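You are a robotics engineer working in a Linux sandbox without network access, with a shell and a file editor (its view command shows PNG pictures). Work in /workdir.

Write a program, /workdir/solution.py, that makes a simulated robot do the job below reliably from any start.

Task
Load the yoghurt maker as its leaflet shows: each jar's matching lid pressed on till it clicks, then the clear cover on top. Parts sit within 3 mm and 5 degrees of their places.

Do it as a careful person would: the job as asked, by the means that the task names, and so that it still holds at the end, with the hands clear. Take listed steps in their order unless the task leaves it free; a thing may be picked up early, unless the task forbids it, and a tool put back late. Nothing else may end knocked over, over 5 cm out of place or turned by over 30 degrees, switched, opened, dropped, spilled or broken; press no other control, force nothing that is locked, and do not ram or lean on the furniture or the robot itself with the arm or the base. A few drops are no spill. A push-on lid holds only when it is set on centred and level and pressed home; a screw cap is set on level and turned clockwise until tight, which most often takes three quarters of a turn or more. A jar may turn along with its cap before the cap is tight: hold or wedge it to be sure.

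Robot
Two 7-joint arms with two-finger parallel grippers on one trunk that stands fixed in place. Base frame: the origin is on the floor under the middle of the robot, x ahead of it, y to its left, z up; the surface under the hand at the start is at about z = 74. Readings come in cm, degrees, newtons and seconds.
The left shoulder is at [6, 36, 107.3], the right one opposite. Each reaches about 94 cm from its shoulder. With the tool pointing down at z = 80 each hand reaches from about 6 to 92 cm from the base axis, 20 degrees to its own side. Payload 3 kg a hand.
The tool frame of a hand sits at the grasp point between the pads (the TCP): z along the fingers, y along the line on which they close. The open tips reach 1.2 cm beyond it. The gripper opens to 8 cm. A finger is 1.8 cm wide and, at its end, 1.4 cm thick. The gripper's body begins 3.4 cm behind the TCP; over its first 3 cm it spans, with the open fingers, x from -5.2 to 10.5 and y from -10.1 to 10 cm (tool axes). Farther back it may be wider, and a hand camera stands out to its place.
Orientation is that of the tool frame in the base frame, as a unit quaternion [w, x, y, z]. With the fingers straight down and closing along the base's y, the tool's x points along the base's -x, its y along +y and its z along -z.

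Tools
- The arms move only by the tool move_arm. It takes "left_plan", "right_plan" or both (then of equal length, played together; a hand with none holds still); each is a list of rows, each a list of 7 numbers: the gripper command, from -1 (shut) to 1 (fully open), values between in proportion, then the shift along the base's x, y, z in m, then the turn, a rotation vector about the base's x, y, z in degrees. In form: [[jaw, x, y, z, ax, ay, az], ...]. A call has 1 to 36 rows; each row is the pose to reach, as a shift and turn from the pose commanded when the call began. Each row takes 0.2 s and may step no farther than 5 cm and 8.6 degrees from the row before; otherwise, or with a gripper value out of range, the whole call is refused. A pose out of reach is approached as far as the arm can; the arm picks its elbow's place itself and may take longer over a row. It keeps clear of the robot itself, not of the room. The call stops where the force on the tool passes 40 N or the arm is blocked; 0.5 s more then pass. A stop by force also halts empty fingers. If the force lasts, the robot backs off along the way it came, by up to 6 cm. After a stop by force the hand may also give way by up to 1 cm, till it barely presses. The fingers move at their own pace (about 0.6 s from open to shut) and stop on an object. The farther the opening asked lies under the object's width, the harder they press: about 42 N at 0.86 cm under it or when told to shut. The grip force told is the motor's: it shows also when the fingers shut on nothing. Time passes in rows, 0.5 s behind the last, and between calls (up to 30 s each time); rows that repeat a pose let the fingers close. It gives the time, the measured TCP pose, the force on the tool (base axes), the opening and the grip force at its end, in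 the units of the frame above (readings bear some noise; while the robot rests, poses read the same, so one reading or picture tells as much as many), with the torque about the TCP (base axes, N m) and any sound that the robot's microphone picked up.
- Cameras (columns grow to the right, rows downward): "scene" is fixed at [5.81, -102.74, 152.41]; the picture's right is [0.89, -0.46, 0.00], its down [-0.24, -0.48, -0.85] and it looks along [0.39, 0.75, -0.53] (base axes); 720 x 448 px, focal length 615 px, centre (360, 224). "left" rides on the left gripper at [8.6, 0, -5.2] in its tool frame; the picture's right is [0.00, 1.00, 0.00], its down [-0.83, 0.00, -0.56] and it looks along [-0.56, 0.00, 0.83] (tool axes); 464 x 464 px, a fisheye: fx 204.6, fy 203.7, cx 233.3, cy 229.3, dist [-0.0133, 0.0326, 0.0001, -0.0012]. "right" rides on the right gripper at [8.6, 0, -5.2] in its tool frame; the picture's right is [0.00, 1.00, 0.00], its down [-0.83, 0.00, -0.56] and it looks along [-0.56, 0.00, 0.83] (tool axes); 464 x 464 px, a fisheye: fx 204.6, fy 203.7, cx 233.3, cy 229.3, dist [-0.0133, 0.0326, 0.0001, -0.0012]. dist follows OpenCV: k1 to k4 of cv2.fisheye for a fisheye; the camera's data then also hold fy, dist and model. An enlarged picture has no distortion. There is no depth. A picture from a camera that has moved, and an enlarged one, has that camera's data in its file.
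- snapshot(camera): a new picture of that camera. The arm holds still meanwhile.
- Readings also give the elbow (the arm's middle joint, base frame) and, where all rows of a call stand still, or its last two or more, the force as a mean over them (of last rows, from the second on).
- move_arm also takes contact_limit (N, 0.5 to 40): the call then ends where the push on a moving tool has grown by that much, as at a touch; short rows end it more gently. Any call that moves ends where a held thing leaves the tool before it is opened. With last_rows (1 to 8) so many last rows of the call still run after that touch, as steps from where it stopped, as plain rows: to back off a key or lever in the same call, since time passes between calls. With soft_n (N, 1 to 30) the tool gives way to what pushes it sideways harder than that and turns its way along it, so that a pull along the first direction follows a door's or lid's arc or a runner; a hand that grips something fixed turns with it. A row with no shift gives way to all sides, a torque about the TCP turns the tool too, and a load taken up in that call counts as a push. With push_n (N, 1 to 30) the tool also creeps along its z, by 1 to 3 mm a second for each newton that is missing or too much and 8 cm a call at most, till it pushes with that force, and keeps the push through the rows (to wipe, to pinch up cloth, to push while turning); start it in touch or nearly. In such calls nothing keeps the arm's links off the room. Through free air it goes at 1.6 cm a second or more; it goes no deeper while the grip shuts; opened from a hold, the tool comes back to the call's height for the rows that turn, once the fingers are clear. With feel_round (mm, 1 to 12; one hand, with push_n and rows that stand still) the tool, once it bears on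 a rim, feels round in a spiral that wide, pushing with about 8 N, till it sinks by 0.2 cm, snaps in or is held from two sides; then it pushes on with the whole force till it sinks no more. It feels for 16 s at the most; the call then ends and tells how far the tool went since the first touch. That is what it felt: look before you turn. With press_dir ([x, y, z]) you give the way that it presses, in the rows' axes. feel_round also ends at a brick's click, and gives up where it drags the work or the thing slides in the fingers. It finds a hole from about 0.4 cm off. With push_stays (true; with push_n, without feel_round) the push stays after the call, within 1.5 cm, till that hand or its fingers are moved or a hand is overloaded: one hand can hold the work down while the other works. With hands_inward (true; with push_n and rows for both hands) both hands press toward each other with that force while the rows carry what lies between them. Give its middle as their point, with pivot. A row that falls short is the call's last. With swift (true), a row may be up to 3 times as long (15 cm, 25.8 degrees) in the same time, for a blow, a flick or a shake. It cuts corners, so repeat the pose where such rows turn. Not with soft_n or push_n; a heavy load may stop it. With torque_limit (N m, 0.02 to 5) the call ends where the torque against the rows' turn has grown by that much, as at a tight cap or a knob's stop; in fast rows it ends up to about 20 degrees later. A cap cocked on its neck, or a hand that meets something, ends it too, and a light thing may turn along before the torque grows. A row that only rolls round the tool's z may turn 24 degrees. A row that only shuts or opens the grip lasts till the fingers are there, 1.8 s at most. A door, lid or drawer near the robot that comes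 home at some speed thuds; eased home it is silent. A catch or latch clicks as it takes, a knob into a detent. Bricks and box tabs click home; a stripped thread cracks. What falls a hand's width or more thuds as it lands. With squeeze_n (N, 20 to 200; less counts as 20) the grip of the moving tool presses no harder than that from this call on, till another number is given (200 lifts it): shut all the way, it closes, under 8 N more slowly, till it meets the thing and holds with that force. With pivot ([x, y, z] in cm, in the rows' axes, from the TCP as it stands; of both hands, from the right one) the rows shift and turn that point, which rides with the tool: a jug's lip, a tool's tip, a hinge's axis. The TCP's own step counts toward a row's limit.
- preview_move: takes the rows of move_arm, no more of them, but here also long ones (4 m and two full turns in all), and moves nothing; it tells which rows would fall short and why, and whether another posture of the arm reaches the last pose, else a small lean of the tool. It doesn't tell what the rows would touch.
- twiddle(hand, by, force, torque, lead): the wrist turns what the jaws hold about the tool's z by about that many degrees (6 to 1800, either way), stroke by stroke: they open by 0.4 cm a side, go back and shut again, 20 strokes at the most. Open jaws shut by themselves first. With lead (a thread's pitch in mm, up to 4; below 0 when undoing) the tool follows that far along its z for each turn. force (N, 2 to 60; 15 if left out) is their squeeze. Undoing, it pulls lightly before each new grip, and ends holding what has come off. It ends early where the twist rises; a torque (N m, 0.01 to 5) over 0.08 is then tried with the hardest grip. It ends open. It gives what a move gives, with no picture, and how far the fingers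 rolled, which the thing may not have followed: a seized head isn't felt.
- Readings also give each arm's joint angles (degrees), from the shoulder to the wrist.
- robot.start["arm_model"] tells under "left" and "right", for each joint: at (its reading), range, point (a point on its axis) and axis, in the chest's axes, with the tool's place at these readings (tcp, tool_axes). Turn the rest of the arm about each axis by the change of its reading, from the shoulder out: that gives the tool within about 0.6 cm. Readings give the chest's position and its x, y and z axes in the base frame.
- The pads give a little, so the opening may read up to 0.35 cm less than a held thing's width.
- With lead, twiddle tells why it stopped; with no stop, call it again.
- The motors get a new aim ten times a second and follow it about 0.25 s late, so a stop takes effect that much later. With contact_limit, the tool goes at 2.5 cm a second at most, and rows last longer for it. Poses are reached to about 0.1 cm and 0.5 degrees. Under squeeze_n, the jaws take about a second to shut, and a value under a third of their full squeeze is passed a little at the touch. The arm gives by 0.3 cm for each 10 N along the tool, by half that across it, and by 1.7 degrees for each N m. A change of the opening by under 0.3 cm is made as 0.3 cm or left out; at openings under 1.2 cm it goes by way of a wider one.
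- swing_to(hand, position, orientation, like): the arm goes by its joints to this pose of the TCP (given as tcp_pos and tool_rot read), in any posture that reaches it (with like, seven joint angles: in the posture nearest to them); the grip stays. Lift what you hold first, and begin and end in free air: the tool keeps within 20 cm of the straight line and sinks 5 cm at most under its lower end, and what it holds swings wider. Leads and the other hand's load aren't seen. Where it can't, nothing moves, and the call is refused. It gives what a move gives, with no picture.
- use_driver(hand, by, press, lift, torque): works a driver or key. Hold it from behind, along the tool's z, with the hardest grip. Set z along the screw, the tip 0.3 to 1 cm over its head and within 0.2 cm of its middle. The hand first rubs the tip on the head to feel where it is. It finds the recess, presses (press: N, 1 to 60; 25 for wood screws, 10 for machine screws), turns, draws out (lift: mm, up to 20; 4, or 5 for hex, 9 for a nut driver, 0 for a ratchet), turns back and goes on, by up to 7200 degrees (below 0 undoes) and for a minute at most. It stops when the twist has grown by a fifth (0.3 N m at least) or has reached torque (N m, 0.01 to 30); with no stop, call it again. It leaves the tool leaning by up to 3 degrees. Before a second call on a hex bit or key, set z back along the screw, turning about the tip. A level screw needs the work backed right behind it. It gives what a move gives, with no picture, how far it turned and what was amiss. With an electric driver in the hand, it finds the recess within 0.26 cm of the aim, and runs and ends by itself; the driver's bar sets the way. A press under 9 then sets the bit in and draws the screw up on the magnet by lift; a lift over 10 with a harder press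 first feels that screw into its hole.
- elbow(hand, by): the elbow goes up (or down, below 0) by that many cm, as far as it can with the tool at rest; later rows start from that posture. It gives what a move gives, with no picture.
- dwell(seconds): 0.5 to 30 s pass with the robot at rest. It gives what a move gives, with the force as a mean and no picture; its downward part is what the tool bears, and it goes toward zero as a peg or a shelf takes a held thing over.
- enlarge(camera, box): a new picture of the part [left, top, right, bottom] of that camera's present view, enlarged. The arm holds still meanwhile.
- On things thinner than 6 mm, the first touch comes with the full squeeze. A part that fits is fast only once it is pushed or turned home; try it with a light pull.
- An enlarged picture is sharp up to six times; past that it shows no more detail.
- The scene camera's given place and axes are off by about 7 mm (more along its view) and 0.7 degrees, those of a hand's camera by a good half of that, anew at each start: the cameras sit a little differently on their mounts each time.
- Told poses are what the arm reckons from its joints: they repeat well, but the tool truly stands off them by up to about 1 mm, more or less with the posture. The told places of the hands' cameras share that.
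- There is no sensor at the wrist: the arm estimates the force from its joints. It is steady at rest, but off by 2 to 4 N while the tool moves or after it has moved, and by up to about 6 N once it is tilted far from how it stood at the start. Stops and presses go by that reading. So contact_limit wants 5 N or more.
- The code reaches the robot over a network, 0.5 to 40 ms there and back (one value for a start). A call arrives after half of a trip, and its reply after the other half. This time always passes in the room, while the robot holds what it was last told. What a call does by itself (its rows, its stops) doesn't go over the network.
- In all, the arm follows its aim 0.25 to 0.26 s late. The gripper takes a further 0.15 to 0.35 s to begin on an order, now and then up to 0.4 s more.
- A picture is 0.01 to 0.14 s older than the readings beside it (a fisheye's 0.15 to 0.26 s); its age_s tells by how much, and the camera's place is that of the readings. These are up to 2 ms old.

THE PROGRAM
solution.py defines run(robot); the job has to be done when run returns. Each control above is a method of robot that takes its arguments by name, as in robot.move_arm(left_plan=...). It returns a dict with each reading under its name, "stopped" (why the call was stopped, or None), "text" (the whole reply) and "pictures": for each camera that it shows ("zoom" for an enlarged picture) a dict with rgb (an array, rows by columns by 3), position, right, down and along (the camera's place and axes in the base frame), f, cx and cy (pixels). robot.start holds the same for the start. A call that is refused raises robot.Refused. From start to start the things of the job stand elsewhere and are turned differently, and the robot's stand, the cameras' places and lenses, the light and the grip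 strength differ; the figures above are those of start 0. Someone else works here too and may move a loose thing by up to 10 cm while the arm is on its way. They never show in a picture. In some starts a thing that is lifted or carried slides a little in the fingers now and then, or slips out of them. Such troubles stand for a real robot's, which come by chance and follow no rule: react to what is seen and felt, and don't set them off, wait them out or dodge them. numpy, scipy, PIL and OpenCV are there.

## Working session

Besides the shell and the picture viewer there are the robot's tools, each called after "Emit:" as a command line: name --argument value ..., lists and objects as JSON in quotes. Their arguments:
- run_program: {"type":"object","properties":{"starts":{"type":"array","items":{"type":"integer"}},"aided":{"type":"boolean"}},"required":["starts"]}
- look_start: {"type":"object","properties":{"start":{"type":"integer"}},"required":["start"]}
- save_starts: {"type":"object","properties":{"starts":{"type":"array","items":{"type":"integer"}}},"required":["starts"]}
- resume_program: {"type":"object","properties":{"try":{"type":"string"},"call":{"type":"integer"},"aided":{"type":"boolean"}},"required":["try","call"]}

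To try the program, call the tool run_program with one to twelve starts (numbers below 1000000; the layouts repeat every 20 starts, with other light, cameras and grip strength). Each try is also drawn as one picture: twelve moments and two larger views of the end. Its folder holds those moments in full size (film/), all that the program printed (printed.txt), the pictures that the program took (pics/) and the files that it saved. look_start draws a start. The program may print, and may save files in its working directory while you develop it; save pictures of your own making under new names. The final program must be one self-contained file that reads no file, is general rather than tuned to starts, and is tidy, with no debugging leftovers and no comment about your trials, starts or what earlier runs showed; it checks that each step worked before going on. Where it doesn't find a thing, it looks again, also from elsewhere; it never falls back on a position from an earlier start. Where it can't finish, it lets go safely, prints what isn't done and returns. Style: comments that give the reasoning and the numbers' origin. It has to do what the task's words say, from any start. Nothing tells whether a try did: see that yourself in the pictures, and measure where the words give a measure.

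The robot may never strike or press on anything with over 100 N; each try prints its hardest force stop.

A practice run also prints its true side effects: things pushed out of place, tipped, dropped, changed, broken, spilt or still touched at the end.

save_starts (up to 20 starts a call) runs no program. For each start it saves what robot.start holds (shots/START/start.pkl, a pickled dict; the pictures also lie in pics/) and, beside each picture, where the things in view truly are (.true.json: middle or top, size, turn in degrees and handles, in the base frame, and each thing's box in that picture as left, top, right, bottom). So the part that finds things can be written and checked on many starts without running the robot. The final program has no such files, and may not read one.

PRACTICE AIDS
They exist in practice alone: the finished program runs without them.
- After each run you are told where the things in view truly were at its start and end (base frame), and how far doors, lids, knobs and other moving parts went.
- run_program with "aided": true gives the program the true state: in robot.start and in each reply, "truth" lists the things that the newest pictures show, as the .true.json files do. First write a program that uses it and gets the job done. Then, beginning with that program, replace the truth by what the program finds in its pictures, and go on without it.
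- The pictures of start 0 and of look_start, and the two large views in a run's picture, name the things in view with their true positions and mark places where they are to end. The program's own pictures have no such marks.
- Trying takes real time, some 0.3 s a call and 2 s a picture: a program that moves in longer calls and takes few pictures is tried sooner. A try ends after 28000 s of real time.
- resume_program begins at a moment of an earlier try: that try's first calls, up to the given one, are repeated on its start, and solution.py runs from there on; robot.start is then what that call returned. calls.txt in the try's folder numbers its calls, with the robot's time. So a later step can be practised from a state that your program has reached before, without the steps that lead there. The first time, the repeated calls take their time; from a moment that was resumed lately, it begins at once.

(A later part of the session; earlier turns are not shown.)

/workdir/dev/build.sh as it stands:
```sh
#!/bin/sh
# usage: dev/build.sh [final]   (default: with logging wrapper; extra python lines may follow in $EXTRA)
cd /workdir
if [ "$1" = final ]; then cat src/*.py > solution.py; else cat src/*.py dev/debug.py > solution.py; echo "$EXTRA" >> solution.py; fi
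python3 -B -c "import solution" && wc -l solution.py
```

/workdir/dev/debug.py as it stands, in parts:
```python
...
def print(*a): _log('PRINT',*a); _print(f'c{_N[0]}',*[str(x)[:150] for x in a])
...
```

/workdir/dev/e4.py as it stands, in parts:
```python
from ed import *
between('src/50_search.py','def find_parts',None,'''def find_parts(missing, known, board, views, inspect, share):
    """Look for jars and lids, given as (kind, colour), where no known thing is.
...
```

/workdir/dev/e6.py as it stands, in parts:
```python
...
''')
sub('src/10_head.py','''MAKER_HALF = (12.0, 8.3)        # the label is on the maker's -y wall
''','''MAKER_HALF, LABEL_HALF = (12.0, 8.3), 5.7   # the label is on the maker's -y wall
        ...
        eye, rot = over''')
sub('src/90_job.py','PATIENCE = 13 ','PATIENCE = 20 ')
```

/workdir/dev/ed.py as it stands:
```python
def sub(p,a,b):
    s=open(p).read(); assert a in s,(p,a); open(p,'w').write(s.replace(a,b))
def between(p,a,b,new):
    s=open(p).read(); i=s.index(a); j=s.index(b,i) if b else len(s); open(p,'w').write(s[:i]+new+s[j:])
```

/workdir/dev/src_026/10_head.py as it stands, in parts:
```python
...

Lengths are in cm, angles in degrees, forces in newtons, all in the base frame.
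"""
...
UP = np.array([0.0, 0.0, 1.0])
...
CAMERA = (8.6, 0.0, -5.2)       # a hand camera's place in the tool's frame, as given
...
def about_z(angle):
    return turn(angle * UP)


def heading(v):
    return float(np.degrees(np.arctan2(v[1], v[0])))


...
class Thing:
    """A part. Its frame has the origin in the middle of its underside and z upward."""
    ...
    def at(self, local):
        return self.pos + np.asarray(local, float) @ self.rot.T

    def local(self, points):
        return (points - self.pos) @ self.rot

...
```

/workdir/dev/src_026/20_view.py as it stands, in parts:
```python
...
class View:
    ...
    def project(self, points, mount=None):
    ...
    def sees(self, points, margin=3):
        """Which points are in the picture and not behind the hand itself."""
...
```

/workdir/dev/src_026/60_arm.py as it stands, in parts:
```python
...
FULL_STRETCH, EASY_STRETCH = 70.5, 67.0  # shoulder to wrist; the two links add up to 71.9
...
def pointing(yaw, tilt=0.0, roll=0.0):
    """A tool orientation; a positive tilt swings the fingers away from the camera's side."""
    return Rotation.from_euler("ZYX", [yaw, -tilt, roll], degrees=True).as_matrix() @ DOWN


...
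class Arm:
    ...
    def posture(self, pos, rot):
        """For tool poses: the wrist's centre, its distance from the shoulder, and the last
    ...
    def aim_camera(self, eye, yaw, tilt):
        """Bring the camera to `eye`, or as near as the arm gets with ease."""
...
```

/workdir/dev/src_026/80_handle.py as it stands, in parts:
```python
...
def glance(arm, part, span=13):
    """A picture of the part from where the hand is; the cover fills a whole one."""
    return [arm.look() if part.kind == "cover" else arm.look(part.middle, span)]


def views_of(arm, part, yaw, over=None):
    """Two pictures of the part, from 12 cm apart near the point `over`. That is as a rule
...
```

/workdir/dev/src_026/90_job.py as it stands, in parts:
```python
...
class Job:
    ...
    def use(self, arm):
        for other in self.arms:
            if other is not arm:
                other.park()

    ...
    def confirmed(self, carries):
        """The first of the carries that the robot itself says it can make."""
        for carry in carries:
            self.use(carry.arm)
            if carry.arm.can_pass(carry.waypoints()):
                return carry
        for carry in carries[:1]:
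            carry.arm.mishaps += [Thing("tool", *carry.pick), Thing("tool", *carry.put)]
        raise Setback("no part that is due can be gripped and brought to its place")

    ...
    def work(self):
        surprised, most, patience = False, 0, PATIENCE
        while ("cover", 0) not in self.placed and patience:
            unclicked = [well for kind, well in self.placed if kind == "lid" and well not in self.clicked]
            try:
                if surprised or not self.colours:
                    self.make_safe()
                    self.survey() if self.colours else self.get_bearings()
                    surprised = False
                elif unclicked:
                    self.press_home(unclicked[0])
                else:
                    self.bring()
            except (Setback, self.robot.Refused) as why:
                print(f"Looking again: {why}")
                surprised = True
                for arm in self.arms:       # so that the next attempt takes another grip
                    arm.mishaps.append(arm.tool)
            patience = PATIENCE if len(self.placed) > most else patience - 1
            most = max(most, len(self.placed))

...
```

```bash
cd /workdir && cat runs/024_start507/printed.txt | cut -c1-100 | head -14; grep -B4 "PRINT.*isn't where" runs/024_start507/log.txt | grep -v "TRUTH" | sed 's/row [0-9, ]* (/(/' | cut -c1-200 | tail -16
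```

```text
c72 Looking again: DROP flip
c144 Looking again: DROP pink jar
c345 Looking again: DROP white jar
c409 Looking again: the white jar isn't where it was
c470 Looking again: the white jar isn't where it was
c531 Looking again: the white jar isn't where it was
c587 Not done: the white jar isn't in its place; the white lid isn't in its place; the white lid isn
c400 p97 t608 take_stock None [<cover [ 69.9  -30.11  75.2 ] lean 0.0 yaw 85.4 s0.62>, <pink lid [57.42  0.84 75.2 ] lean 0.0 yaw 0.0 s0.80>, <white lid [53.86  8.63 75.2 ] lean 0.0 yaw 0.0 s0.80>, <p
c403 p97 t632 confirmed <carry left white jar [87.73 14.48 76.93] [-179.  -26.    0.] -> [77.51 27.06 78.07] [-90. -25.   0.] c23.8>
c409 p99 t642 fit_closely <white jar [85.86 14.45 76.61] lean 88.7 yaw 84.2 s0.00>
c409 p99 t642 PRINT Looking again: the white jar isn't where it was
--
c461 p113 t700 hunt <jar [68.89  5.27 82.07] lean 151.6 yaw 27.5 s0.26>
c461 p113 t700 take_stock None [<cover [ 69.89 -30.11  75.2 ] lean 0.0 yaw 85.3 s0.62>, <pink lid [57.4   0.85 75.2 ] lean 0.0 yaw 0.0 s0.78>, <pink lid [56.59 -8.08 75.2 ] lean 0.0 yaw 0.0 s0.78>, <w
c464 p113 t734 confirmed <carry left white jar [87.7  14.48 76.96] [-179.  -26.    0.] -> [77.51 27.06 78.07] [-90. -25.   0.] c23.8>
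c470 p115 t743 fit_closely <white jar [85.83 14.46 76.65] lean 88.9 yaw -72.5 s0.00>
c470 p115 t743 PRINT Looking again: the white jar isn't where it was
--
c522 p129 t802 hunt <jar [68.85  5.27 82.09] lean 151.6 yaw 49.3 s0.26>
c522 p129 t802 take_stock None [<cover [ 69.9  -30.13  75.2 ] lean 0.0 yaw 85.4 s0.62>, <pink lid [56.59 -8.09 75.2 ] lean 0.0 yaw 0.0 s0.78>, <pink lid [57.41  0.84 75.2 ] lean 0.0 yaw 0.0 s0.78>, <w
c525 p129 t828 confirmed <carry left white jar [87.73 14.48 76.92] [-179.  -26.    0.] -> [77.51 27.06 78.07] [-90. -25.   0.] c23.8>
c531 p131 t837 fit_closely <white jar [85.86 14.45 76.62] lean 88.9 yaw 84.9 s0.00>
c531 p131 t837 PRINT Looking again: the white jar isn't where it was
```

```bash
cd /workdir && cat > /tmp/e.py <<'E'
import sys; sys.path.insert(0,'dev')
from ed import *
p='src/80_handle.py'
between(p,'    views, outward = [], heading(over - arm.shoulder)','        views += glance(arm, part, 18)','''    views, outward = [], np.cos(np.radians(yaw - heading(over - arm.shoulder)))
    for side in (-1, 1):
        eye, rot = over + about_z(yaw) @ [-8, 6 * side, 0], pointing(yaw)
        short = arm.posture(eye - rot @ CAMERA, rot)[1] - EASY_STRETCH
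        arm.aim_camera(eye, yaw, outward * np.clip(3 * short, 0, 20))   # leaning out by 3 degrees gains 1 cm
''')
E
python3 /tmp/e.py; cat > dev/t63.py <<'E'
from syn import *
j=Job(Rb); a=j.arms[0]; R=[]
a.travel=lambda p,r:R.append((p,r)); a.look=lambda *x:None
for mid in ([89,14.5,76.6],[85.6,-7,76.6],[80,35,76.6]):
    p=Thing('jar',np.array(mid)-3.1*UP,np.eye(3)); print(mid)
    for yaw in (-180,-156,-120,-90,-45,0,45,90):
        R.clear(); views_of(a,p,yaw); o=[]
        for pos,rot in R:
            T=Thing('t',pos,rot); q=a.first_pose.at(T.local(p.middle)); o.append((T.at(CAMERA).round(),a.first_view.project(q).round(),bool(a.first_view.sees(q[None])[0])))
        print('  ',yaw,*[f'{e} px{u} {s}' for e,u,s in o])
E
python3 dev/t63.py
```

```text
[89, 14.5, 76.6]
   -180 [93. 21. 95.] px[302. 221.] True [90. 11. 95.] px[192. 190.] True
   -156 [91. 24. 95.] px[311. 215.] True [89. 15. 95.] px[244. 163.] True
   -120 [84. 25. 95.] px[326. 195.] True [83. 23. 95.] px[322. 176.] True
   -90 [79. 24. 95.] px[325. 192.] True [80. 26. 95.] px[314. 207.] True
   -45 [76. 17. 95.] px[303. 160.] True [78. 26. 95.] px[228. 193.] True
   0 [74. 11. 95.] px[265. 178.] True [77. 21. 95.] px[171. 160.] True
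   45 [74.  8. 95.] px[179. 211.] True [75. 14. 95.] px[147. 185.] True
   90 [76. 11. 95.] px[136. 214.] True [75.  9. 95.] px[147. 232.] True
[85.6, -7, 76.6]
   -180 [86.  2. 95.] px[328. 183.] True [82. -6. 95.] px[246. 129.] True
   -156 [83.  5. 95.] px[349. 189.] True [80. -0. 95.] px[320. 133.] True
   -120 [77.  7. 95.] px[362. 196.] True [77.  7. 95.] px[363. 194.] True
   -90 [72.  5. 95.] px[343. 198.] True [75. 10. 95.] px[318. 224.] True
   -45 [68. -1. 95.] px[296. 190.] True [73.  8. 95.] px[219. 206.] True
   0 [65. -6. 95.] px[223. 214.] True [70.  2. 95.] px[156. 190.] True
   45 [66. -7. 95.] px[125. 218.] True [68. -4. 95.] px[112. 199.] True
   90 [69. -4. 95.] px[ 97. 221.] True [66. -7. 95.] px[115. 261.] True
[80, 35, 76.6]
   -180 [88. 41. 95.] px[278. 199.] True [88. 29. 95.] px[172. 191.] True
   -156 [85. 44. 95.] px[292. 192.] True [90. 33. 95.] px[174. 195.] True
   -120 [79. 45. 95.] px[292. 192.] True [86. 39. 95.] px[196. 197.] True
   -90 [74. 43. 95.] px[292. 192.] True [82. 43. 95.] px[216. 191.] True
   -45 [70. 36. 95.] px[292. 192.] True [77. 45. 95.] px[187. 180.] True
   0 [72. 29. 95.] px[292. 192.] True [72. 41. 95.] px[174. 192.] True
   45 [77. 25. 95.] px[277. 180.] True [70. 34. 95.] px[174. 192.] True
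   90 [80. 27. 95.] px[248. 190.] True [74. 27. 95.] px[194. 202.] True
```

```bash
cd /workdir && cat > /tmp/e.py <<'E'
import sys; sys.path.insert(0,'dev')
from ed import *
p='src/90_job.py'
sub(p,'''        """The first of the carries that the robot itself says it can make."""
        for carry in carries:
            self.use(carry.arm)
''','''        """The first of the carries that the robot itself says it can make: from where the arm is
        or, since a wide turn far out may overstretch it, from its parking place."""
        for parked, carry in product((False, True), carries):
            self.use(None if parked else carry.arm)
''')
E
python3 /tmp/e.py; EXTRA="$(cat dev/drops.py)
_D['FLIP']=0.4; _D['P']['jar']=.4; PATIENCE=14" dev/build.sh
```

```text
1769 solution.py
```

Emit:
run_program --starts '[511,561,565,566,569,572,573,574]' --aided true

```text
start 511: the program ran to its end; ended at 1361 s after 948 calls; force stops 0; side effects: none; picture: runs/028_start511/film.png
truly, at the start (base frame, cm): yoghurt maker middle [73.7, -3.6, 77.5], turned -93.0 degrees; white yoghurt jar middle [68.0, 32.0, 78.3], turned 5.0 degrees; white yoghurt jar middle [62.5, 17.3, 78.3], turned -74.0 degrees; pink yoghurt jar middle [71.6, 23.3, 78.3], turned -123.0 degrees; pink yoghurt jar middle [83.3, 13.8, 78.3], turned -165.0 degrees; green yoghurt jar middle [80.7, 23.6, 78.3], turned -93.0 degrees; green yoghurt jar middle [53.7, 19.2, 78.3], turned -153.0 degrees; clear cover middle [72.4, -29.7, 79.1], turned -93.0 degrees; white jar lid middle [59.7, -20.6, 75.8], turned -146.0 degrees; white jar lid middle [57.8, 8.2, 75.8], turned -93.0 degrees; pink jar lid middle [49.4, -26.5, 75.8], turned 16.0 degrees; pink jar lid middle [57.4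, -0.3, 75.8], turned -93.0 degrees; green jar lid middle [50.9, -36.7, 75.8], turned -17.0 degrees; green jar lid middle [60.8, -9.8, 75.8], turned -1.0 degrees; long wooden board middle [66.7, -3.2, 74.6], turned -93.0 degrees; red napkin middle [91.9, -36.0, 76.5], its own corners [[97.0, -27.0, 74.2], [89.7, -32.9, 74.1], [90.0, -47.2, 74.1], [97.4, -32.2, 74.1]], 17% lying open
truly, at the end (base frame, cm): yoghurt maker middle [73.8, -3.5, 77.5], turned -93.0 degrees; white yoghurt jar middle [70.5, 4.2, 80.5], turned 15.0 degrees; white yoghurt jar middle [77.9, 3.9, 80.5], turned -125.0 degrees; pink yoghurt jar middle [77.5, -3.7, 80.5], turned -154.0 degrees; pink yoghurt jar middle [70.1, -3.3, 80.5], turned 145.0 degrees; green yoghurt jar middle [69.7, -10.8, 80.5], turned -113.0 degrees; green yoghurt jar middle [77.1, -11.2, 80.5], turned -153.0 degrees; clear cover middle [73.8, -3.6, 83.1], turned -93.0 degrees; white jar lid middle [70.5, 4.2, 83.2], turned -117.0 degrees; white jar lid middle [77.9, 3.9, 83.2], turned -42.0 degrees; pink jar lid middle [70.1, -3.3, 83.2], turned -160.0 degrees; pink jar lid middle [77.5, -3.7, 83.2], turned -73.0 degrees; green jar lid middle [69.7, -10.8, 83.2], turned 16.0 degrees; green jar lid middle [77.1, -11.2, 83.2], turned 39.0 degrees
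c89 Looking again: DROP flip
c180 Looking again: DROP white jar
c550 Looking again: DROP green lid
c742 Looking again: DROP pink lid
c948 Done: six jars, six clicked lids and the cover.

start 561: the program ran to its end; ended at 1366 s after 965 calls; force stops 0; side effects: raib jar5 was dropped, not set down; raib jar0 was dropped, not set down; raib jar4 was dropped, not set down; picture: runs/028_start561/film.png
truly, at the start (base frame, cm): yoghurt maker middle [71.8, 6.9, 77.5], turned -81.0 degrees; white yoghurt jar middle [77.1, 43.0, 78.3], turned -156.0 degrees; white yoghurt jar middle [78.5, 26.9, 78.3], turned -81.0 degrees; pink yoghurt jar middle [52.2, 38.3, 78.3], turned 61.0 degrees; pink yoghurt jar middle [68.8, 25.3, 78.3], turned -84.0 degrees; green yoghurt jar middle [74.7, 34.3, 78.3], turned -174.0 degrees; green yoghurt jar middle [51.7, 27.0, 78.3], turned 16.0 degrees; clear cover middle [76.0, -19.0, 79.1], turned -81.0 degrees; white jar lid middle [57.9, -10.1, 75.8], turned -81.0 degrees; white jar lid middle [48.1, 18.4, 75.8], turned -94.0 degrees; pink jar lid middle [59.2, -18.5, 75.8], turned -81.0 degrees; pink jar lid middle [48.4, 6.2, 75.8], turned -107.0 degrees; green jar lid middle [57.9, -32.5, 75.8], turned -15.0 degrees; green jar lid middle [60.0, -0.8, 75.8], turned -167.0 degrees; long wooden board middle [64.9, 5.7, 74.6], turned -81.0 degrees
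truly, at the end (base frame, cm): yoghurt maker middle [71.8, 6.9, 77.5], turned -81.0 degrees; white yoghurt jar middle [66.9, 13.7, 80.5], turned 130.0 degrees; white yoghurt jar middle [74.3, 14.9, 80.5], turned -64.0 degrees; pink yoghurt jar middle [75.4, 7.5, 80.5], turned 31.0 degrees; pink yoghurt jar middle [68.1, 6.3, 80.5], turned -74.0 degrees; green yoghurt jar middle [69.2, -1.1, 80.5], turned 84.0 degrees; green yoghurt jar middle [76.7, 0.1, 80.5], turned -40.0 degrees; clear cover middle [71.8, 6.9, 83.1], turned -81.0 degrees; white jar lid middle [66.9, 13.7, 83.2], turned -111.0 degrees; white jar lid middle [74.3, 14.9, 83.2], turned -35.0 degrees; pink jar lid middle [68.1, 6.3, 83.2], turned -51.0 degrees; pink jar lid middle [75.4, 7.5, 83.2], turned 167.0 degrees; green jar lid middle [69.2, -1.1, 83.2], turned 4.0 degrees; green jar lid middle [76.7, 0.1, 83.2], turned -137.0 degrees
c98 Looking again: DROP flip
c189 Looking again: DROP green jar
c332 Looking again: DROP white jar
c474 Looking again: DROP green jar
c591 Looking again: DROP white jar
c965 Done: six jars, six clicked lids and the cover.

start 565: the program ran to its end; ended at 2432 s after 1702 calls; force stops 0; side effects: raib jar5 on the floor; picture: runs/028_start565/film.png
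truly, at the start (base frame, cm): yoghurt maker middle [60.4, -5.0, 77.5], turned -96.0 degrees; white yoghurt jar middle [59.2, 26.2, 78.3], turned 6.0 degrees; white yoghurt jar middle [37.9, 0.4, 78.3], turned 94.0 degrees; pink yoghurt jar middle [51.6, 23.7, 78.3], turned -96.0 degrees; pink yoghurt jar middle [59.3, 14.0, 78.3], turned -96.0 degrees; green yoghurt jar middle [69.0, 21.8, 78.3], turned -96.0 degrees; green yoghurt jar middle [41.5, 23.0, 78.3], turned 84.0 degrees; clear cover middle [57.5, -31.0, 79.1], turned -96.0 degrees; white jar lid middle [36.6, -14.5, 75.8], turned -88.0 degrees; white jar lid middle [45.3, 15.5, 75.8], turned -94.0 degrees; pink jar lid middle [42.9, -24.6, 75.8], turned 27.0 degrees; pink jar lid middle [46.5, 0.7, 75.8], turned 44.0 degrees; green jar lid middle [42.0, -37.6, 75.8], turned -82.0 degrees; green jar lid middle [45.6, -9.7, 75.8], turned -50.0 degrees; long wooden board middle [53.5, -4.2, 74.6], turned -96.0 degrees; red napkin middle [76.5, -38.4, 76.5], its own corners [[82.2, -29.8, 74.2], [74.6, -35.3, 74.1], [73.9, -49.5, 74.1], [82.3, -35.1, 74.1]], 17% lying open
truly, at the end (base frame, cm): yoghurt maker middle [60.4, -5.0, 77.5], turned -96.0 degrees; white yoghurt jar middle [65.0, 2.2, 80.5], turned -74.0 degrees; white yoghurt jar middle [57.5, 2.9, 80.5], turned 35.0 degrees; pink yoghurt jar middle [56.7, -4.6, 80.5], turned -141.0 degrees; pink yoghurt jar middle [64.1, -5.4, 80.5], turned -31.0 degrees; green yoghurt jar middle [63.3, -12.8, 80.5], turned -147.0 degrees; clear cover middle [57.5, -31.0, 79.1], turned -96.0 degrees; white jar lid middle [36.6, -14.5, 75.8], turned -88.0 degrees; white jar lid middle [45.3, 15.5, 75.8], turned -94.0 degrees; pink jar lid middle [37.7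, -23.6, 75.8], turned -133.0 degrees; pink jar lid middle [50.2, 3.1, 75.8], turned 44.0 degrees; green jar lid middle [42.0, -37.6, 75.8], turned -82.0 degrees; green jar lid middle [45.6, -9.7, 75.8], turned -50.0 degrees; crank knob middle [62.0, -54.4, 75.7], turned -96.0 degrees
c83 Looking again: DROP flip
c169 Looking again: DROP pink jar
c261 Looking again: stopped in row 4 (left hand): the held thing left the tool; the commanded pose is now the measured one
c431 Looking again: DROP pink jar
c572 Looking again: stopped in row 5 (left hand): the held thing left the tool; the commanded pose is now the measured one
c659 Looking again: DROP green jar
c828 Looking again: no jar that is due was found where it can be gripped
c1010 Looking again: the green jar isn't where it was
c1176 Looking again: no jar that is due was found where it can be gripped
c1365 Looking again: the green jar isn't where it was
c1532 Looking again: no jar that is due was found where it can be gripped
c1702 Not done: the green jar isn't in its place; the white lid isn't in its place; the white lid isn't in its place; the pink lid isn't in its place; the p

start 566: the program ran to its end; ended at 1337 s after 970 calls; force stops 0; side effects: none; picture: runs/028_start566/film.png
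truly, at the start (base frame, cm): yoghurt maker middle [76.4, 11.0, 77.5], turned -76.0 degrees; white yoghurt jar middle [64.1, 43.7, 78.3], turned -27.0 degrees; white yoghurt jar middle [60.1, 11.3, 78.3], turned -69.0 degrees; pink yoghurt jar middle [58.3, 34.8, 78.3], turned -76.0 degrees; pink yoghurt jar middle [66.7, 33.3, 78.3], turned 97.0 degrees; green yoghurt jar middle [75.4, 39.0, 78.3], turned -76.0 degrees; green yoghurt jar middle [60.4, 26.3, 78.3], turned -76.0 degrees; clear cover middle [82.7, -14.5, 79.1], turned -76.0 degrees; white jar lid middle [57.0, -9.3, 75.8], turned 22.0 degrees; white jar lid middle [52.9, 21.6, 75.8], turned -157.0 degrees; pink jar lid middle [69.0, -10.0, 75.8], turned -165.0 degrees; pink jar lid middle [50.3, 29.7, 75.8], turned -113.0 degrees; green jar lid middle [67.2, -27.6, 75.8], turned -166.0 degrees; green jar lid middle [57.7, 3.4, 75.8], turned -162.0 degrees; long wooden board middle [69.6, 9.3, 74.6], turned -76.0 degrees
truly, at the end (base frame, cm): yoghurt maker middle [76.4, 11.0, 77.5], turned -76.0 degrees; white yoghurt jar middle [71.0, 17.4, 80.5], turned -31.0 degrees; white yoghurt jar middle [78.3, 19.3, 80.5], turned -129.0 degrees; pink yoghurt jar middle [72.7, 10.1, 80.5], turned -26.0 degrees; pink yoghurt jar middle [80.0, 11.9, 80.5], turned 38.0 degrees; green yoghurt jar middle [74.6, 2.9, 80.5], turned -126.0 degrees; green yoghurt jar middle [81.8, 4.7, 80.5], turned -98.0 degrees; clear cover middle [76.3, 11.1, 83.1], turned -76.0 degrees; white jar lid middle [71.0, 17.4, 83.2], turned -3.0 degrees; white jar lid middle [78.3, 19.3, 83.2], turned -87.0 degrees; pink jar lid middle [72.7, 10.1, 83.2], turned -136.0 degrees; pink jar lid middle [80.0, 11.9, 83.2], turned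 -113.0 degrees; green jar lid middle [74.6, 2.9, 83.2], turned 176.0 degrees; green jar lid middle [81.8, 4.7, 83.2], turned 178.0 degrees
c83 Looking again: DROP flip
c174 Looking again: DROP green jar
c315 Looking again: DROP white jar
c483 Looking again: DROP white jar
c666 Looking again: DROP white lid
c970 Done: six jars, six clicked lids and the cover.

start 569: the program ran to its end; ended at 1487 s after 1069 calls; force stops 0; side effects: none; picture: runs/028_start569/film.png
truly, at the start (base frame, cm): yoghurt maker middle [63.6, -9.7, 77.5], turned -94.0 degrees; white yoghurt jar middle [44.3, 21.4, 78.3], turned -36.0 degrees; white yoghurt jar middle [72.9, 6.7, 78.3], turned 179.0 degrees; pink yoghurt jar middle [56.9, 22.1, 78.3], turned -93.0 degrees; pink yoghurt jar middle [61.4, 13.6, 78.3], turned -152.0 degrees; green yoghurt jar middle [71.2, 17.3, 78.3], turned -94.0 degrees; green yoghurt jar middle [50.2, 11.0, 78.3], turned -34.0 degrees; clear cover middle [61.7, -35.9, 79.1], turned -94.0 degrees; white jar lid middle [46.1, -23.0, 75.8], turned -94.0 degrees; white jar lid middle [41.3, 8.7, 75.8], turned 149.0 degrees; pink jar lid middle [41.8, -31.6, 75.8], turned -71.0 degrees; pink jar lid middle [41.6, -1.2, 75.8], turned 142.0 degrees; green jar lid middle [40.7, -42.1, 75.8], turned -47.0 degrees; green jar lid middle [42.5, -14.4, 75.8], turned 99.0 degrees; long wooden board middle [56.6, -9.2, 74.6], turned -94.0 degrees
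truly, at the end (base frame, cm): yoghurt maker middle [63.6, -9.8, 77.5], turned -94.0 degrees; white yoghurt jar middle [60.5, -2.0, 80.5], turned -14.0 degrees; white yoghurt jar middle [67.9, -2.6, 80.5], turned -9.0 degrees; pink yoghurt jar middle [59.9, -9.4, 80.5], turned -20.0 degrees; pink yoghurt jar middle [67.4, -10.0, 80.5], turned -116.0 degrees; green yoghurt jar middle [59.3, -17.0, 80.5], turned -138.0 degrees; green yoghurt jar middle [66.8, -17.6, 80.5], turned 16.0 degrees; clear cover middle [63.6, -9.7, 83.1], turned -95.0 degrees; white jar lid middle [67.9, -2.6, 83.2], turned -154.0 degrees; white jar lid middle [60.5, -2.0, 83.2], turned -141.0 degrees; pink jar lid middle [59.9, -9.4, 83.2], turned -80.0 degrees; pink jar lid middle [67.4, -10.0, 83.2], turned 132.0 degrees; green jar lid middle [59.3, -17.0, 83.2], turned 33.0 degrees; green jar lid middle [66.8, -17.6, 83.2], turned 180.0 degrees
c88 Looking again: DROP flip
c179 Looking again: DROP white jar
c304 Looking again: DROP pink jar
c416 Looking again: DROP green jar
c558 Looking again: DROP pink jar
c668 Looking again: stopped in row 4 (left hand): the held thing left the tool; the commanded pose is now the measured one
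c1069 Done: six jars, six clicked lids and the cover.

start 572: the program ran to its end; ended at 1217 s after 839 calls; force stops 0; side effects: none; picture: runs/028_start572/film.png
truly, at the start (base frame, cm): yoghurt maker middle [67.7, -2.4, 77.5], turned -102.0 degrees; white yoghurt jar middle [71.3, 33.5, 78.3], turned 40.0 degrees; white yoghurt jar middle [86.7, 12.3, 76.5], turned 85.0 degrees; pink yoghurt jar middle [52.0, 30.1, 78.3], turned -20.0 degrees; pink yoghurt jar middle [52.7, 22.5, 78.3], turned 66.0 degrees; green yoghurt jar middle [81.8, 23.0, 78.3], turned -41.0 degrees; green yoghurt jar middle [69.0, 19.3, 78.3], turned 80.0 degrees; clear cover middle [62.2, -28.0, 79.1], turned -102.0 degrees; white jar lid middle [48.6, -13.1, 75.8], turned -102.0 degrees; white jar lid middle [47.9, 13.9, 75.8], turned 43.0 degrees; pink jar lid middle [44.1, -23.5, 75.8], turned 106.0 degrees; pink jar lid middle [47.6, 5.4, 75.8], turned 170.0 degrees; green jar lid middle [38.3, -35.5, 75.6], turned -179.0 degrees; green jar lid middle [52.6, -4.9, 75.8], turned 71.0 degrees; long wooden board middle [60.9, -0.9, 74.6], turned -102.0 degrees; red napkin middle [80.4, -37.3, 76.5], its own corners [[86.9, -29.3, 74.2], [78.8, -34.0, 74.1], [76.7, -48.1, 74.1], [86.5, -34.6, 74.1]], 17% lying open
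truly, at the end (base frame, cm): yoghurt maker middle [67.8, -2.4, 77.5], turned -102.0 degrees; white yoghurt jar middle [72.9, 4.2, 80.5], turned -57.0 degrees; white yoghurt jar middle [65.7, 5.8, 80.5], turned -31.0 degrees; pink yoghurt jar middle [64.1, -1.6, 80.5], turned -30.0 degrees; pink yoghurt jar middle [71.5, -3.1, 80.5], turned 86.0 degrees; green yoghurt jar middle [69.8, -10.4, 80.5], turned -100.0 degrees; green yoghurt jar middle [62.6, -8.9, 80.5], turned 173.0 degrees; clear cover middle [67.6, -2.4, 83.1], turned -102.0 degrees; white jar lid middle [65.7, 5.8, 83.2], turned -83.0 degrees; white jar lid middle [72.9, 4.2, 83.2], turned 20.0 degrees; pink jar lid middle [64.1, -1.6, 83.2], turned 116.0 degrees; pink jar lid middle [71.5, -3.1, 83.2], turned 153.0 degrees; green jar lid middle [62.6, -8.9, 83.2], turned 160.0 degrees; green jar lid middle [69.8, -10.4, 83.2], turned 102.0 degrees; crank knob middle [64.3, -51.8, 75.7], turned -102.0 degrees
c122 Looking again: DROP white jar
c289 Looking again: DROP green jar
c433 Looking again: DROP white jar
c550 Looking again: DROP white lid
c839 Done: six jars, six clicked lids and the cover.

start 573: the program ran to its end; ended at 1487 s after 1106 calls; force stops 0; side effects: none; picture: runs/028_start573/film.png
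truly, at the start (base frame, cm): yoghurt maker middle [58.3, 7.5, 77.5], turned -88.0 degrees; white yoghurt jar middle [37.7, 34.4, 78.3], turned -135.0 degrees; white yoghurt jar middle [65.6, 26.3, 78.3], turned -155.0 degrees; pink yoghurt jar middle [53.4, 39.2, 78.3], turned -114.0 degrees; pink yoghurt jar middle [54.6, 26.1, 78.3], turned -88.0 degrees; green yoghurt jar middle [63.2, 35.1, 78.3], turned -88.0 degrees; green yoghurt jar middle [43.5, 22.3, 78.3], turned 1.0 degrees; clear cover middle [59.0, -18.7, 79.1], turned -88.0 degrees; white jar lid middle [42.2, -7.5, 75.8], turned -88.0 degrees; white jar lid middle [34.9, 19.4, 75.8], turned 145.0 degrees; pink jar lid middle [38.1, -17.3, 75.8], turned 94.0 degrees; pink jar lid middle [35.0, 10.2, 75.8], turned 101.0 degrees; green jar lid middle [46.9, -24.2, 75.8], turned 101.0 degrees; green jar lid middle [42.0, 1.0, 75.8], turned -88.0 degrees; long wooden board middle [51.3, 7.3, 74.6], turned -88.0 degrees; yoghurt maker leaflet middle [82.6, 14.2, 87.3], turned -89.0 degrees
truly, at the end (base frame, cm): yoghurt maker middle [58.4, 7.5, 77.5], turned -88.0 degrees; white yoghurt jar middle [54.4, 14.9, 80.5], turned -86.0 degrees; white yoghurt jar middle [61.9, 15.0, 80.5], turned 131.0 degrees; pink yoghurt jar middle [54.6, 7.3, 80.5], turned -104.0 degrees; pink yoghurt jar middle [62.2, 7.5, 80.5], turned -170.0 degrees; green yoghurt jar middle [54.8, -0.2, 80.5], turned -18.0 degrees; green yoghurt jar middle [62.4, 0.0, 80.5], turned -84.0 degrees; clear cover middle [58.3, 7.4, 83.1], turned -88.0 degrees; white jar lid middle [61.9, 15.0, 83.2], turned -78.0 degrees; white jar lid middle [54.4, 14.9, 83.2], turned 113.0 degrees; pink jar lid middle [62.2, 7.5, 83.2], turned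 124.0 degrees; pink jar lid middle [54.6, 7.3, 83.2], turned -178.0 degrees; green jar lid middle [54.8, -0.2, 83.2], turned 61.0 degrees; green jar lid middle [62.4, 0.0, 83.2], turned -81.0 degrees; crank knob middle [66.6, -41.3, 75.7], turned -88.0 degrees
c91 Looking again: DROP flip
c183 Looking again: DROP pink jar
c301 Looking again: DROP green jar
c413 Looking again: the white jar isn't where it was
c561 Looking again: DROP green jar
c709 Looking again: DROP green lid
c1001 Looking again: stopped in row 6 (right hand): the held thing left the tool; the commanded pose is now the measured one
c1106 Done: six jars, six clicked lids and the cover.

start 574: the program ran to its end; ended at 1351 s after 954 calls; force stops 0; side effects: raib jar4 was dropped, not set down; raib jar0 was dropped, not set down; raib jar2 was dropped, not set down; picture: runs/028_start574/film.png
truly, at the start (base frame, cm): yoghurt maker middle [63.6, 8.7, 77.5], turned -86.0 degrees; white yoghurt jar middle [56.7, 40.7, 78.3], turned 20.0 degrees; white yoghurt jar middle [70.8, 29.1, 78.3], turned -115.0 degrees; pink yoghurt jar middle [45.9, 42.1, 78.3], turned -2.0 degrees; pink yoghurt jar middle [59.0, 29.8, 78.3], turned -40.0 degrees; green yoghurt jar middle [67.5, 36.5, 78.3], turned -86.0 degrees; green yoghurt jar middle [40.2, 27.0, 78.3], turned -180.0 degrees; clear cover middle [65.2, -17.4, 79.1], turned -86.0 degrees; white jar lid middle [42.3, -7.1, 75.8], turned -10.0 degrees; white jar lid middle [42.8, 19.1, 75.8], turned 142.0 degrees; pink jar lid middle [51.4, -12.7, 75.8], turned -47.0 degrees; pink jar lid middle [41.0, 8.8, 75.8], turned -81.0 degrees; green jar lid middle [46.1, -29.0, 75.8], turned -49.0 degrees; green jar lid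 middle [47.5, 1.7, 75.8], turned -86.0 degrees; long wooden board middle [56.6, 8.3, 74.6], turned -86.0 degrees; green tea glass middle [87.7, 44.3, 78.3], turned -86.0 degrees
truly, at the end (base frame, cm): yoghurt maker middle [63.6, 8.7, 77.5], turned -87.0 degrees; white yoghurt jar middle [59.4, 16.0, 80.5], turned 13.0 degrees; white yoghurt jar middle [66.9, 16.3, 80.5], turned -136.0 degrees; pink yoghurt jar middle [59.8, 8.5, 80.5], turned 59.0 degrees; pink yoghurt jar middle [67.3, 8.9, 80.5], turned -82.0 degrees; green yoghurt jar middle [60.3, 0.9, 80.5], turned 153.0 degrees; green yoghurt jar middle [67.7, 1.4, 80.5], turned 120.0 degrees; clear cover middle [63.5, 8.7, 83.1], turned -87.0 degrees; white jar lid middle [66.9, 16.3, 83.2], turned 80.0 degrees; white jar lid middle [59.4, 16.0, 83.2], turned 69.0 degrees; pink jar lid middle [59.8, 8.5, 83.2], turned -17.0 degrees; pink jar lid middle [67.3, 8.9, 83.2], turned -101.0 degrees; green jar lid middle [60.3, 0.9, 83.2], turned -59.0 degrees; green jar lid middle [67.7, 1.4, 83.2], turned -77.0 degrees
c88 Looking again: DROP flip
c175 Looking again: DROP pink jar
c288 Looking again: DROP white jar
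c399 Looking again: DROP green jar
c515 Looking again: DROP pink jar
c954 Done: six jars, six clicked lids and the cover.
```

```bash
cd /workdir && cp -r src dev/src_028 && dev/build.sh final && awk 'length>120{print FILENAME": "FNR": "length}' src/*.py; python3 - <<'E'
import ast,re
s=open('solution.py').read(); t=ast.parse(s); names=set()
for n in ast.walk(t):
    if isinstance(n,(ast.FunctionDef,ast.ClassDef)): names.add(n.name)
    if isinstance(n,ast.Name) and isinstance(n.ctx,ast.Store): names.add(n.id)
    if isinstance(n,ast.Attribute) and isinstance(n.ctx,ast.Store): names.add(n.attr)
    if isinstance(n,ast.alias): names.add(n.asname or n.name)
print('used once:',[n for n in names if len(re.findall(r'\b'+n+r'\b',s))<2])
E
grep -n -i "open(\|pickle\|truth\|debug\|trial\|start [0-9]\|earlier\|\btry\b \|\brun\b\|print(" solution.py; cat src/40_outline.py
```

```text
1657 solution.py
used once: ['run']
698:            trial = rate(new, turned, 0.7 * step, 0.8)
699:            better = trial > score
700:            middles[better], rots[better], score[better] = new[better], turned[better], trial[better]
1635:                print(f"Looking again: {why}")
1651:def run(robot):
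1657:    print(job.report())

# ---------------------------------------------------------------- outlines of loose parts

# Edges of the round parts. Circles: radius, height, and the slope of the normal of the
# face that they bound (0 a wall, 90 a top, -90 an underside); a circle shows where that
# face or the wall does. Walls: radius and the heights between which their silhouette
# shows. Last comes each edge's weight.
CIRCLES = {
    "jar": [(2.6, 1.98, 0, 1.0), (2.6, 3.8, 0, 1.0),            # the coloured band
            (2.36, 4.38, 90, 1.0), (2.36, 0.3, -90, 0.7),       # the yoghurt
            (2.6, 0.05, -90, 0.5), (2.35, 6.03, 90, 0.5)],      # the glass
    "seated jar": [(2.6, 3.8, 0, 1.0), (2.36, 4.38, 90, 1.0), (2.35, 6.03, 90, 0.5)],
    "lid": [(2.7, 1.3, 90, 0.6), (2.8, 1.2, 45, 0.6), (2.8, 0.0, -90, 1.0)],
    "knob": [(1.38, 7.67, 90, 1.0), (1.38, 6.7, 0, 0.4), (1.4, 5.4, 0, 1.0)],
}
WALLS = {
    "jar": [(2.6, 1.98, 3.8, 1.5), (2.36, 0.3, 1.2, 1.0)],
    "seated jar": [(2.6, 2.5, 3.8, 1.5)],
    "lid": [(2.8, 0.0, 1.2, 1.0)],
    "knob": [(1.4, 6.8, 7.6, 0.5)],
}
CIRCLES["cover"], WALLS["cover"] = CIRCLES["knob"], WALLS["knob"]
# Flat things. Rectangles: middle, half sizes, height. Discs: middle and radius.
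RECTANGLES = {
    "board": [((0, 0), BOARD_HALF, BOARD)],
    "leaflet": [((0, 0), np.divide(MAKER_HALF, 2), 0), (SHEET_MIDDLE, SHEET_HALF, 0)],
}
DISCS = {"board": [], "leaflet": [(well / 2, LID_R / 2) for well in WELLS]}


def flat_outline(kind):
    points, tangents = [], []
    for middle, half, z in RECTANGLES[kind]:
        for k, sign, s in grid([0, 1], [-1, 1], np.linspace(-0.9, 0.9, 14)):
            out, along = np.eye(3)[int(k)], np.eye(3)[1 - int(k)]
            points.append([*middle, z] + (sign * out + s * along) * [*half, 0])
            tangents.append(along)
    for middle, radius in DISCS[kind]:
        for rot in map(about_z, range(0, 360, 30)):
            points.append([*middle, 0] + radius * rot[:, 0])
            tangents.append(rot[:, 1])
    return np.float32(points), np.float32(tangents)


def outline(kind, pos, rot, eye, spacing):
    """Edge points, tangents and weights (poses x points) of a part seen from `eye`."""
    if kind in RECTANGLES:
        points, tangents = (a @ rot.transpose(0, 2, 1) for a in flat_outline(kind))
        return pos[:, None] + points, tangents, np.ones(points.shape[:2], np.float32)
    axis, offset = rot[:, None, :, 2], (eye - pos)[:, None].astype(np.float32)
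    height = (offset * axis).sum(-1)
    radial = offset - height[..., None] * axis
    away = np.linalg.norm(radial, axis=-1) + 1e-6
    front = unit(radial + 1e-4 * rot[:, None, :, 0])
    side = np.cross(axis, front)
    points, tangents, weights = [], [], []
    for radius, z, slope, weight in CIRCLES[kind]:
        a = np.linspace(0, 2 * np.pi, int(2 * np.pi * radius / spacing), endpoint=False, dtype=np.float32)[:, None]
        points.append(z * axis + radius * (np.cos(a) * front + np.sin(a) * side))
        tangents.append(np.cos(a) * side - np.sin(a) * front)
        outward, slope = np.cos(a.T) * away - radius, np.radians(slope)
        weights.append(weight * ((outward > 0) | (np.cos(slope) * outward + np.sin(slope) * (height - z) > 0)))
    for radius, low, high, weight in WALLS[kind]:
        cos = np.minimum(radius / away, 1)[..., None]
        z = np.arange(low + spacing / 2, high, spacing, dtype=np.float32)[:, None]
        for sign in (-1, 1):
            points.append(z * axis + radius * (cos * front + sign * np.sqrt(1 - cos * cos) * side))
            tangents.append(0 * z + axis)
            weights.append(weight * (away > radius + 0 * z.T))
    if kind == "cover":
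        # A wall seen from within shows its inner foot and its rounded top; from without, its outer foot.
        for k, sign in grid([0, 1], [-1, 1]).tolist():
            out, along = sign * rot[:, None, :, k], rot[:, None, :, 1 - k]
            ahead = COVER_HALF[k] - COVER_ROUND - (offset * out).sum(-1)
            within, dip = ahead > -COVER_ROUND, np.arctan2(height - COVER_H + COVER_ROUND, ahead)[..., None]
            top = COVER_ROUND * (1 - np.sin(dip)), COVER_H - COVER_ROUND * (1 - np.cos(dip))
            s = np.arange(1.5 - COVER_HALF[1 - k], COVER_HALF[1 - k] - 1.4, 2 * spacing, dtype=np.float32)[:, None]
            for inset, z, shows in ((COVER_WALL, 0.0, within), (*top, within), (0.0, 0.0, ~within)):
                points.append((COVER_HALF[k] - inset) * out + s * along + z * axis)
                tangents.append(0 * s + along)
                weights.append(0.4 * shows + 0 * s.T)
    return pos[:, None] + np.concatenate(points, 1), np.concatenate(tangents, 1), np.concatenate(weights, 1)


def match(kind, pos, rot, views, blur=0.0, spacing=0.4):
    """For each pose the mean edge strength (up to 1) along the part's outline.

    `blur` (cm) widens the edges, for searching with coarse steps."""
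    if len(pos) > 1000:         # small batches stay in the processor's cache
        return np.concatenate([match(kind, pos[i:i + 1000], rot[i:i + 1000], views, blur, spacing)
                               for i in range(0, len(pos), 1000)])
    pos, rot = pos.astype(np.float32), rot.astype(np.float32)
    total, count, full = np.zeros((3, len(pos)))
    for view in views:
        points, tangents, weights = outline(kind, pos, rot, view.eye, spacing)
        full = np.maximum(full, weights.sum(1))
        weights = weights * view.sees(points)
        uv = view.project(points)
        du, dv = np.moveaxis(view.project(points + np.float32(0.05) * tangents) - uv, -1, 0)
        pixels = blur * view.pixels_per_cm(pos.mean(0))
        field = lookup(view.edges(2.0 ** round(np.log2(pixels)) if pixels > 0.7 else 0), uv)
        along = (field[..., 0] * (dv * dv - du * du) - field[..., 1] * 2 * du * dv) / (du * du + dv * dv + 1e-9)
        total += (weights * along).sum(1)
        count += weights.sum(1)
    # Clutter can fit in a single view, so what few of the views see is marked down.
    return total / np.maximum(count, 0.8 * min(len(views), 3) * full + 1e-6)


def refine(thing, views, shift, lean, frame=np.eye(3), rounds=10, tries=120):
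    """Climb to the best matching pose near that of `thing` (cross-entropy search).

    `shift` (cm) and `lean` (degrees) give the doubt along and about the axes of `frame`;
    a zero holds that freedom fixed. The part turns about its middle."""
    rng = np.random.default_rng(0)
    doubt = np.concatenate([np.broadcast_to(shift, 3), np.broadcast_to(lean, 3)]).astype(float)
    middle = thing.local(thing.middle)

    def poses(x):
        rot = turn(x[:, 3:] @ frame.T) @ thing.rot
        return thing.middle + x[:, :3] @ frame.T - rot @ middle, rot

    mean, spread = np.zeros(6), np.diag(doubt)
    for _ in range(rounds):
        x = mean + rng.standard_normal((tries, len(spread))) @ spread
        width = np.sqrt((spread[:, :3] ** 2).sum(0).max())
        score = match(thing.kind, *poses(x), views, blur=0.4 * width)
        score -= 0.002 * ((x / np.maximum(doubt, 1e-6)) ** 2).sum(1)     # settles what the edges leave open
        best = x[np.argsort(-score)[:tries // 8]]
        spread = np.linalg.qr(np.vstack([(best - best.mean(0)) / np.sqrt(len(best)), 0.45 * spread]), mode="r")
        mean = best.mean(0)
    pos, rot = poses(mean[None])
    return replace(thing, pos=pos[0], rot=rot[0], score=float(match(thing.kind, pos, rot, views)[0]))
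```

```bash
cd /workdir && cat > /tmp/e.py <<'E'
import sys; sys.path.insert(0,'dev')
from ed import *
sub('src/50_search.py','trial','rated')
sub('src/10_head.py','''Lengths are in cm''','''The hands' cameras are calibrated on the maker, the leaflet gives each well's colour, and
the parts are found by fitting their outlines to several pictures. Each part is seen from
close up before it is gripped, in the fingers before it is set down, and again in its place.
A lid counts as pressed on only when its click is heard. After any surprise, such as a part
that was moved or has slipped out, the whole table is looked at anew.

Lengths are in cm''')
sub('src/90_job.py','''            except (Setback, self.robot.Refused) as why:
''','''            except (Setback, self.robot.Refused, ValueError) as why:    # the last: a fit had nothing to go on
''')
E
python3 /tmp/e.py; dev/build.sh final; awk 'length>120' solution.py; md5sum solution.py; tail -12 solution.py
```

```text
1663 solution.py
52741dce900ad70dba2fdafca3372386  solution.py
        undone += [f"a {self.colours[well]} lid hasn't clicked" for kind, well in self.placed
                   if kind == "lid" and well not in self.clicked]
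        return "Not done: " + "; ".join(undone) if undone else "Done: six jars, six clicked lids and the cover."


def run(robot):
    job = Job(robot)
    job.work()
    with suppress(Setback, robot.Refused):
        job.make_safe()
        job.use(None)
    print(job.report())
```

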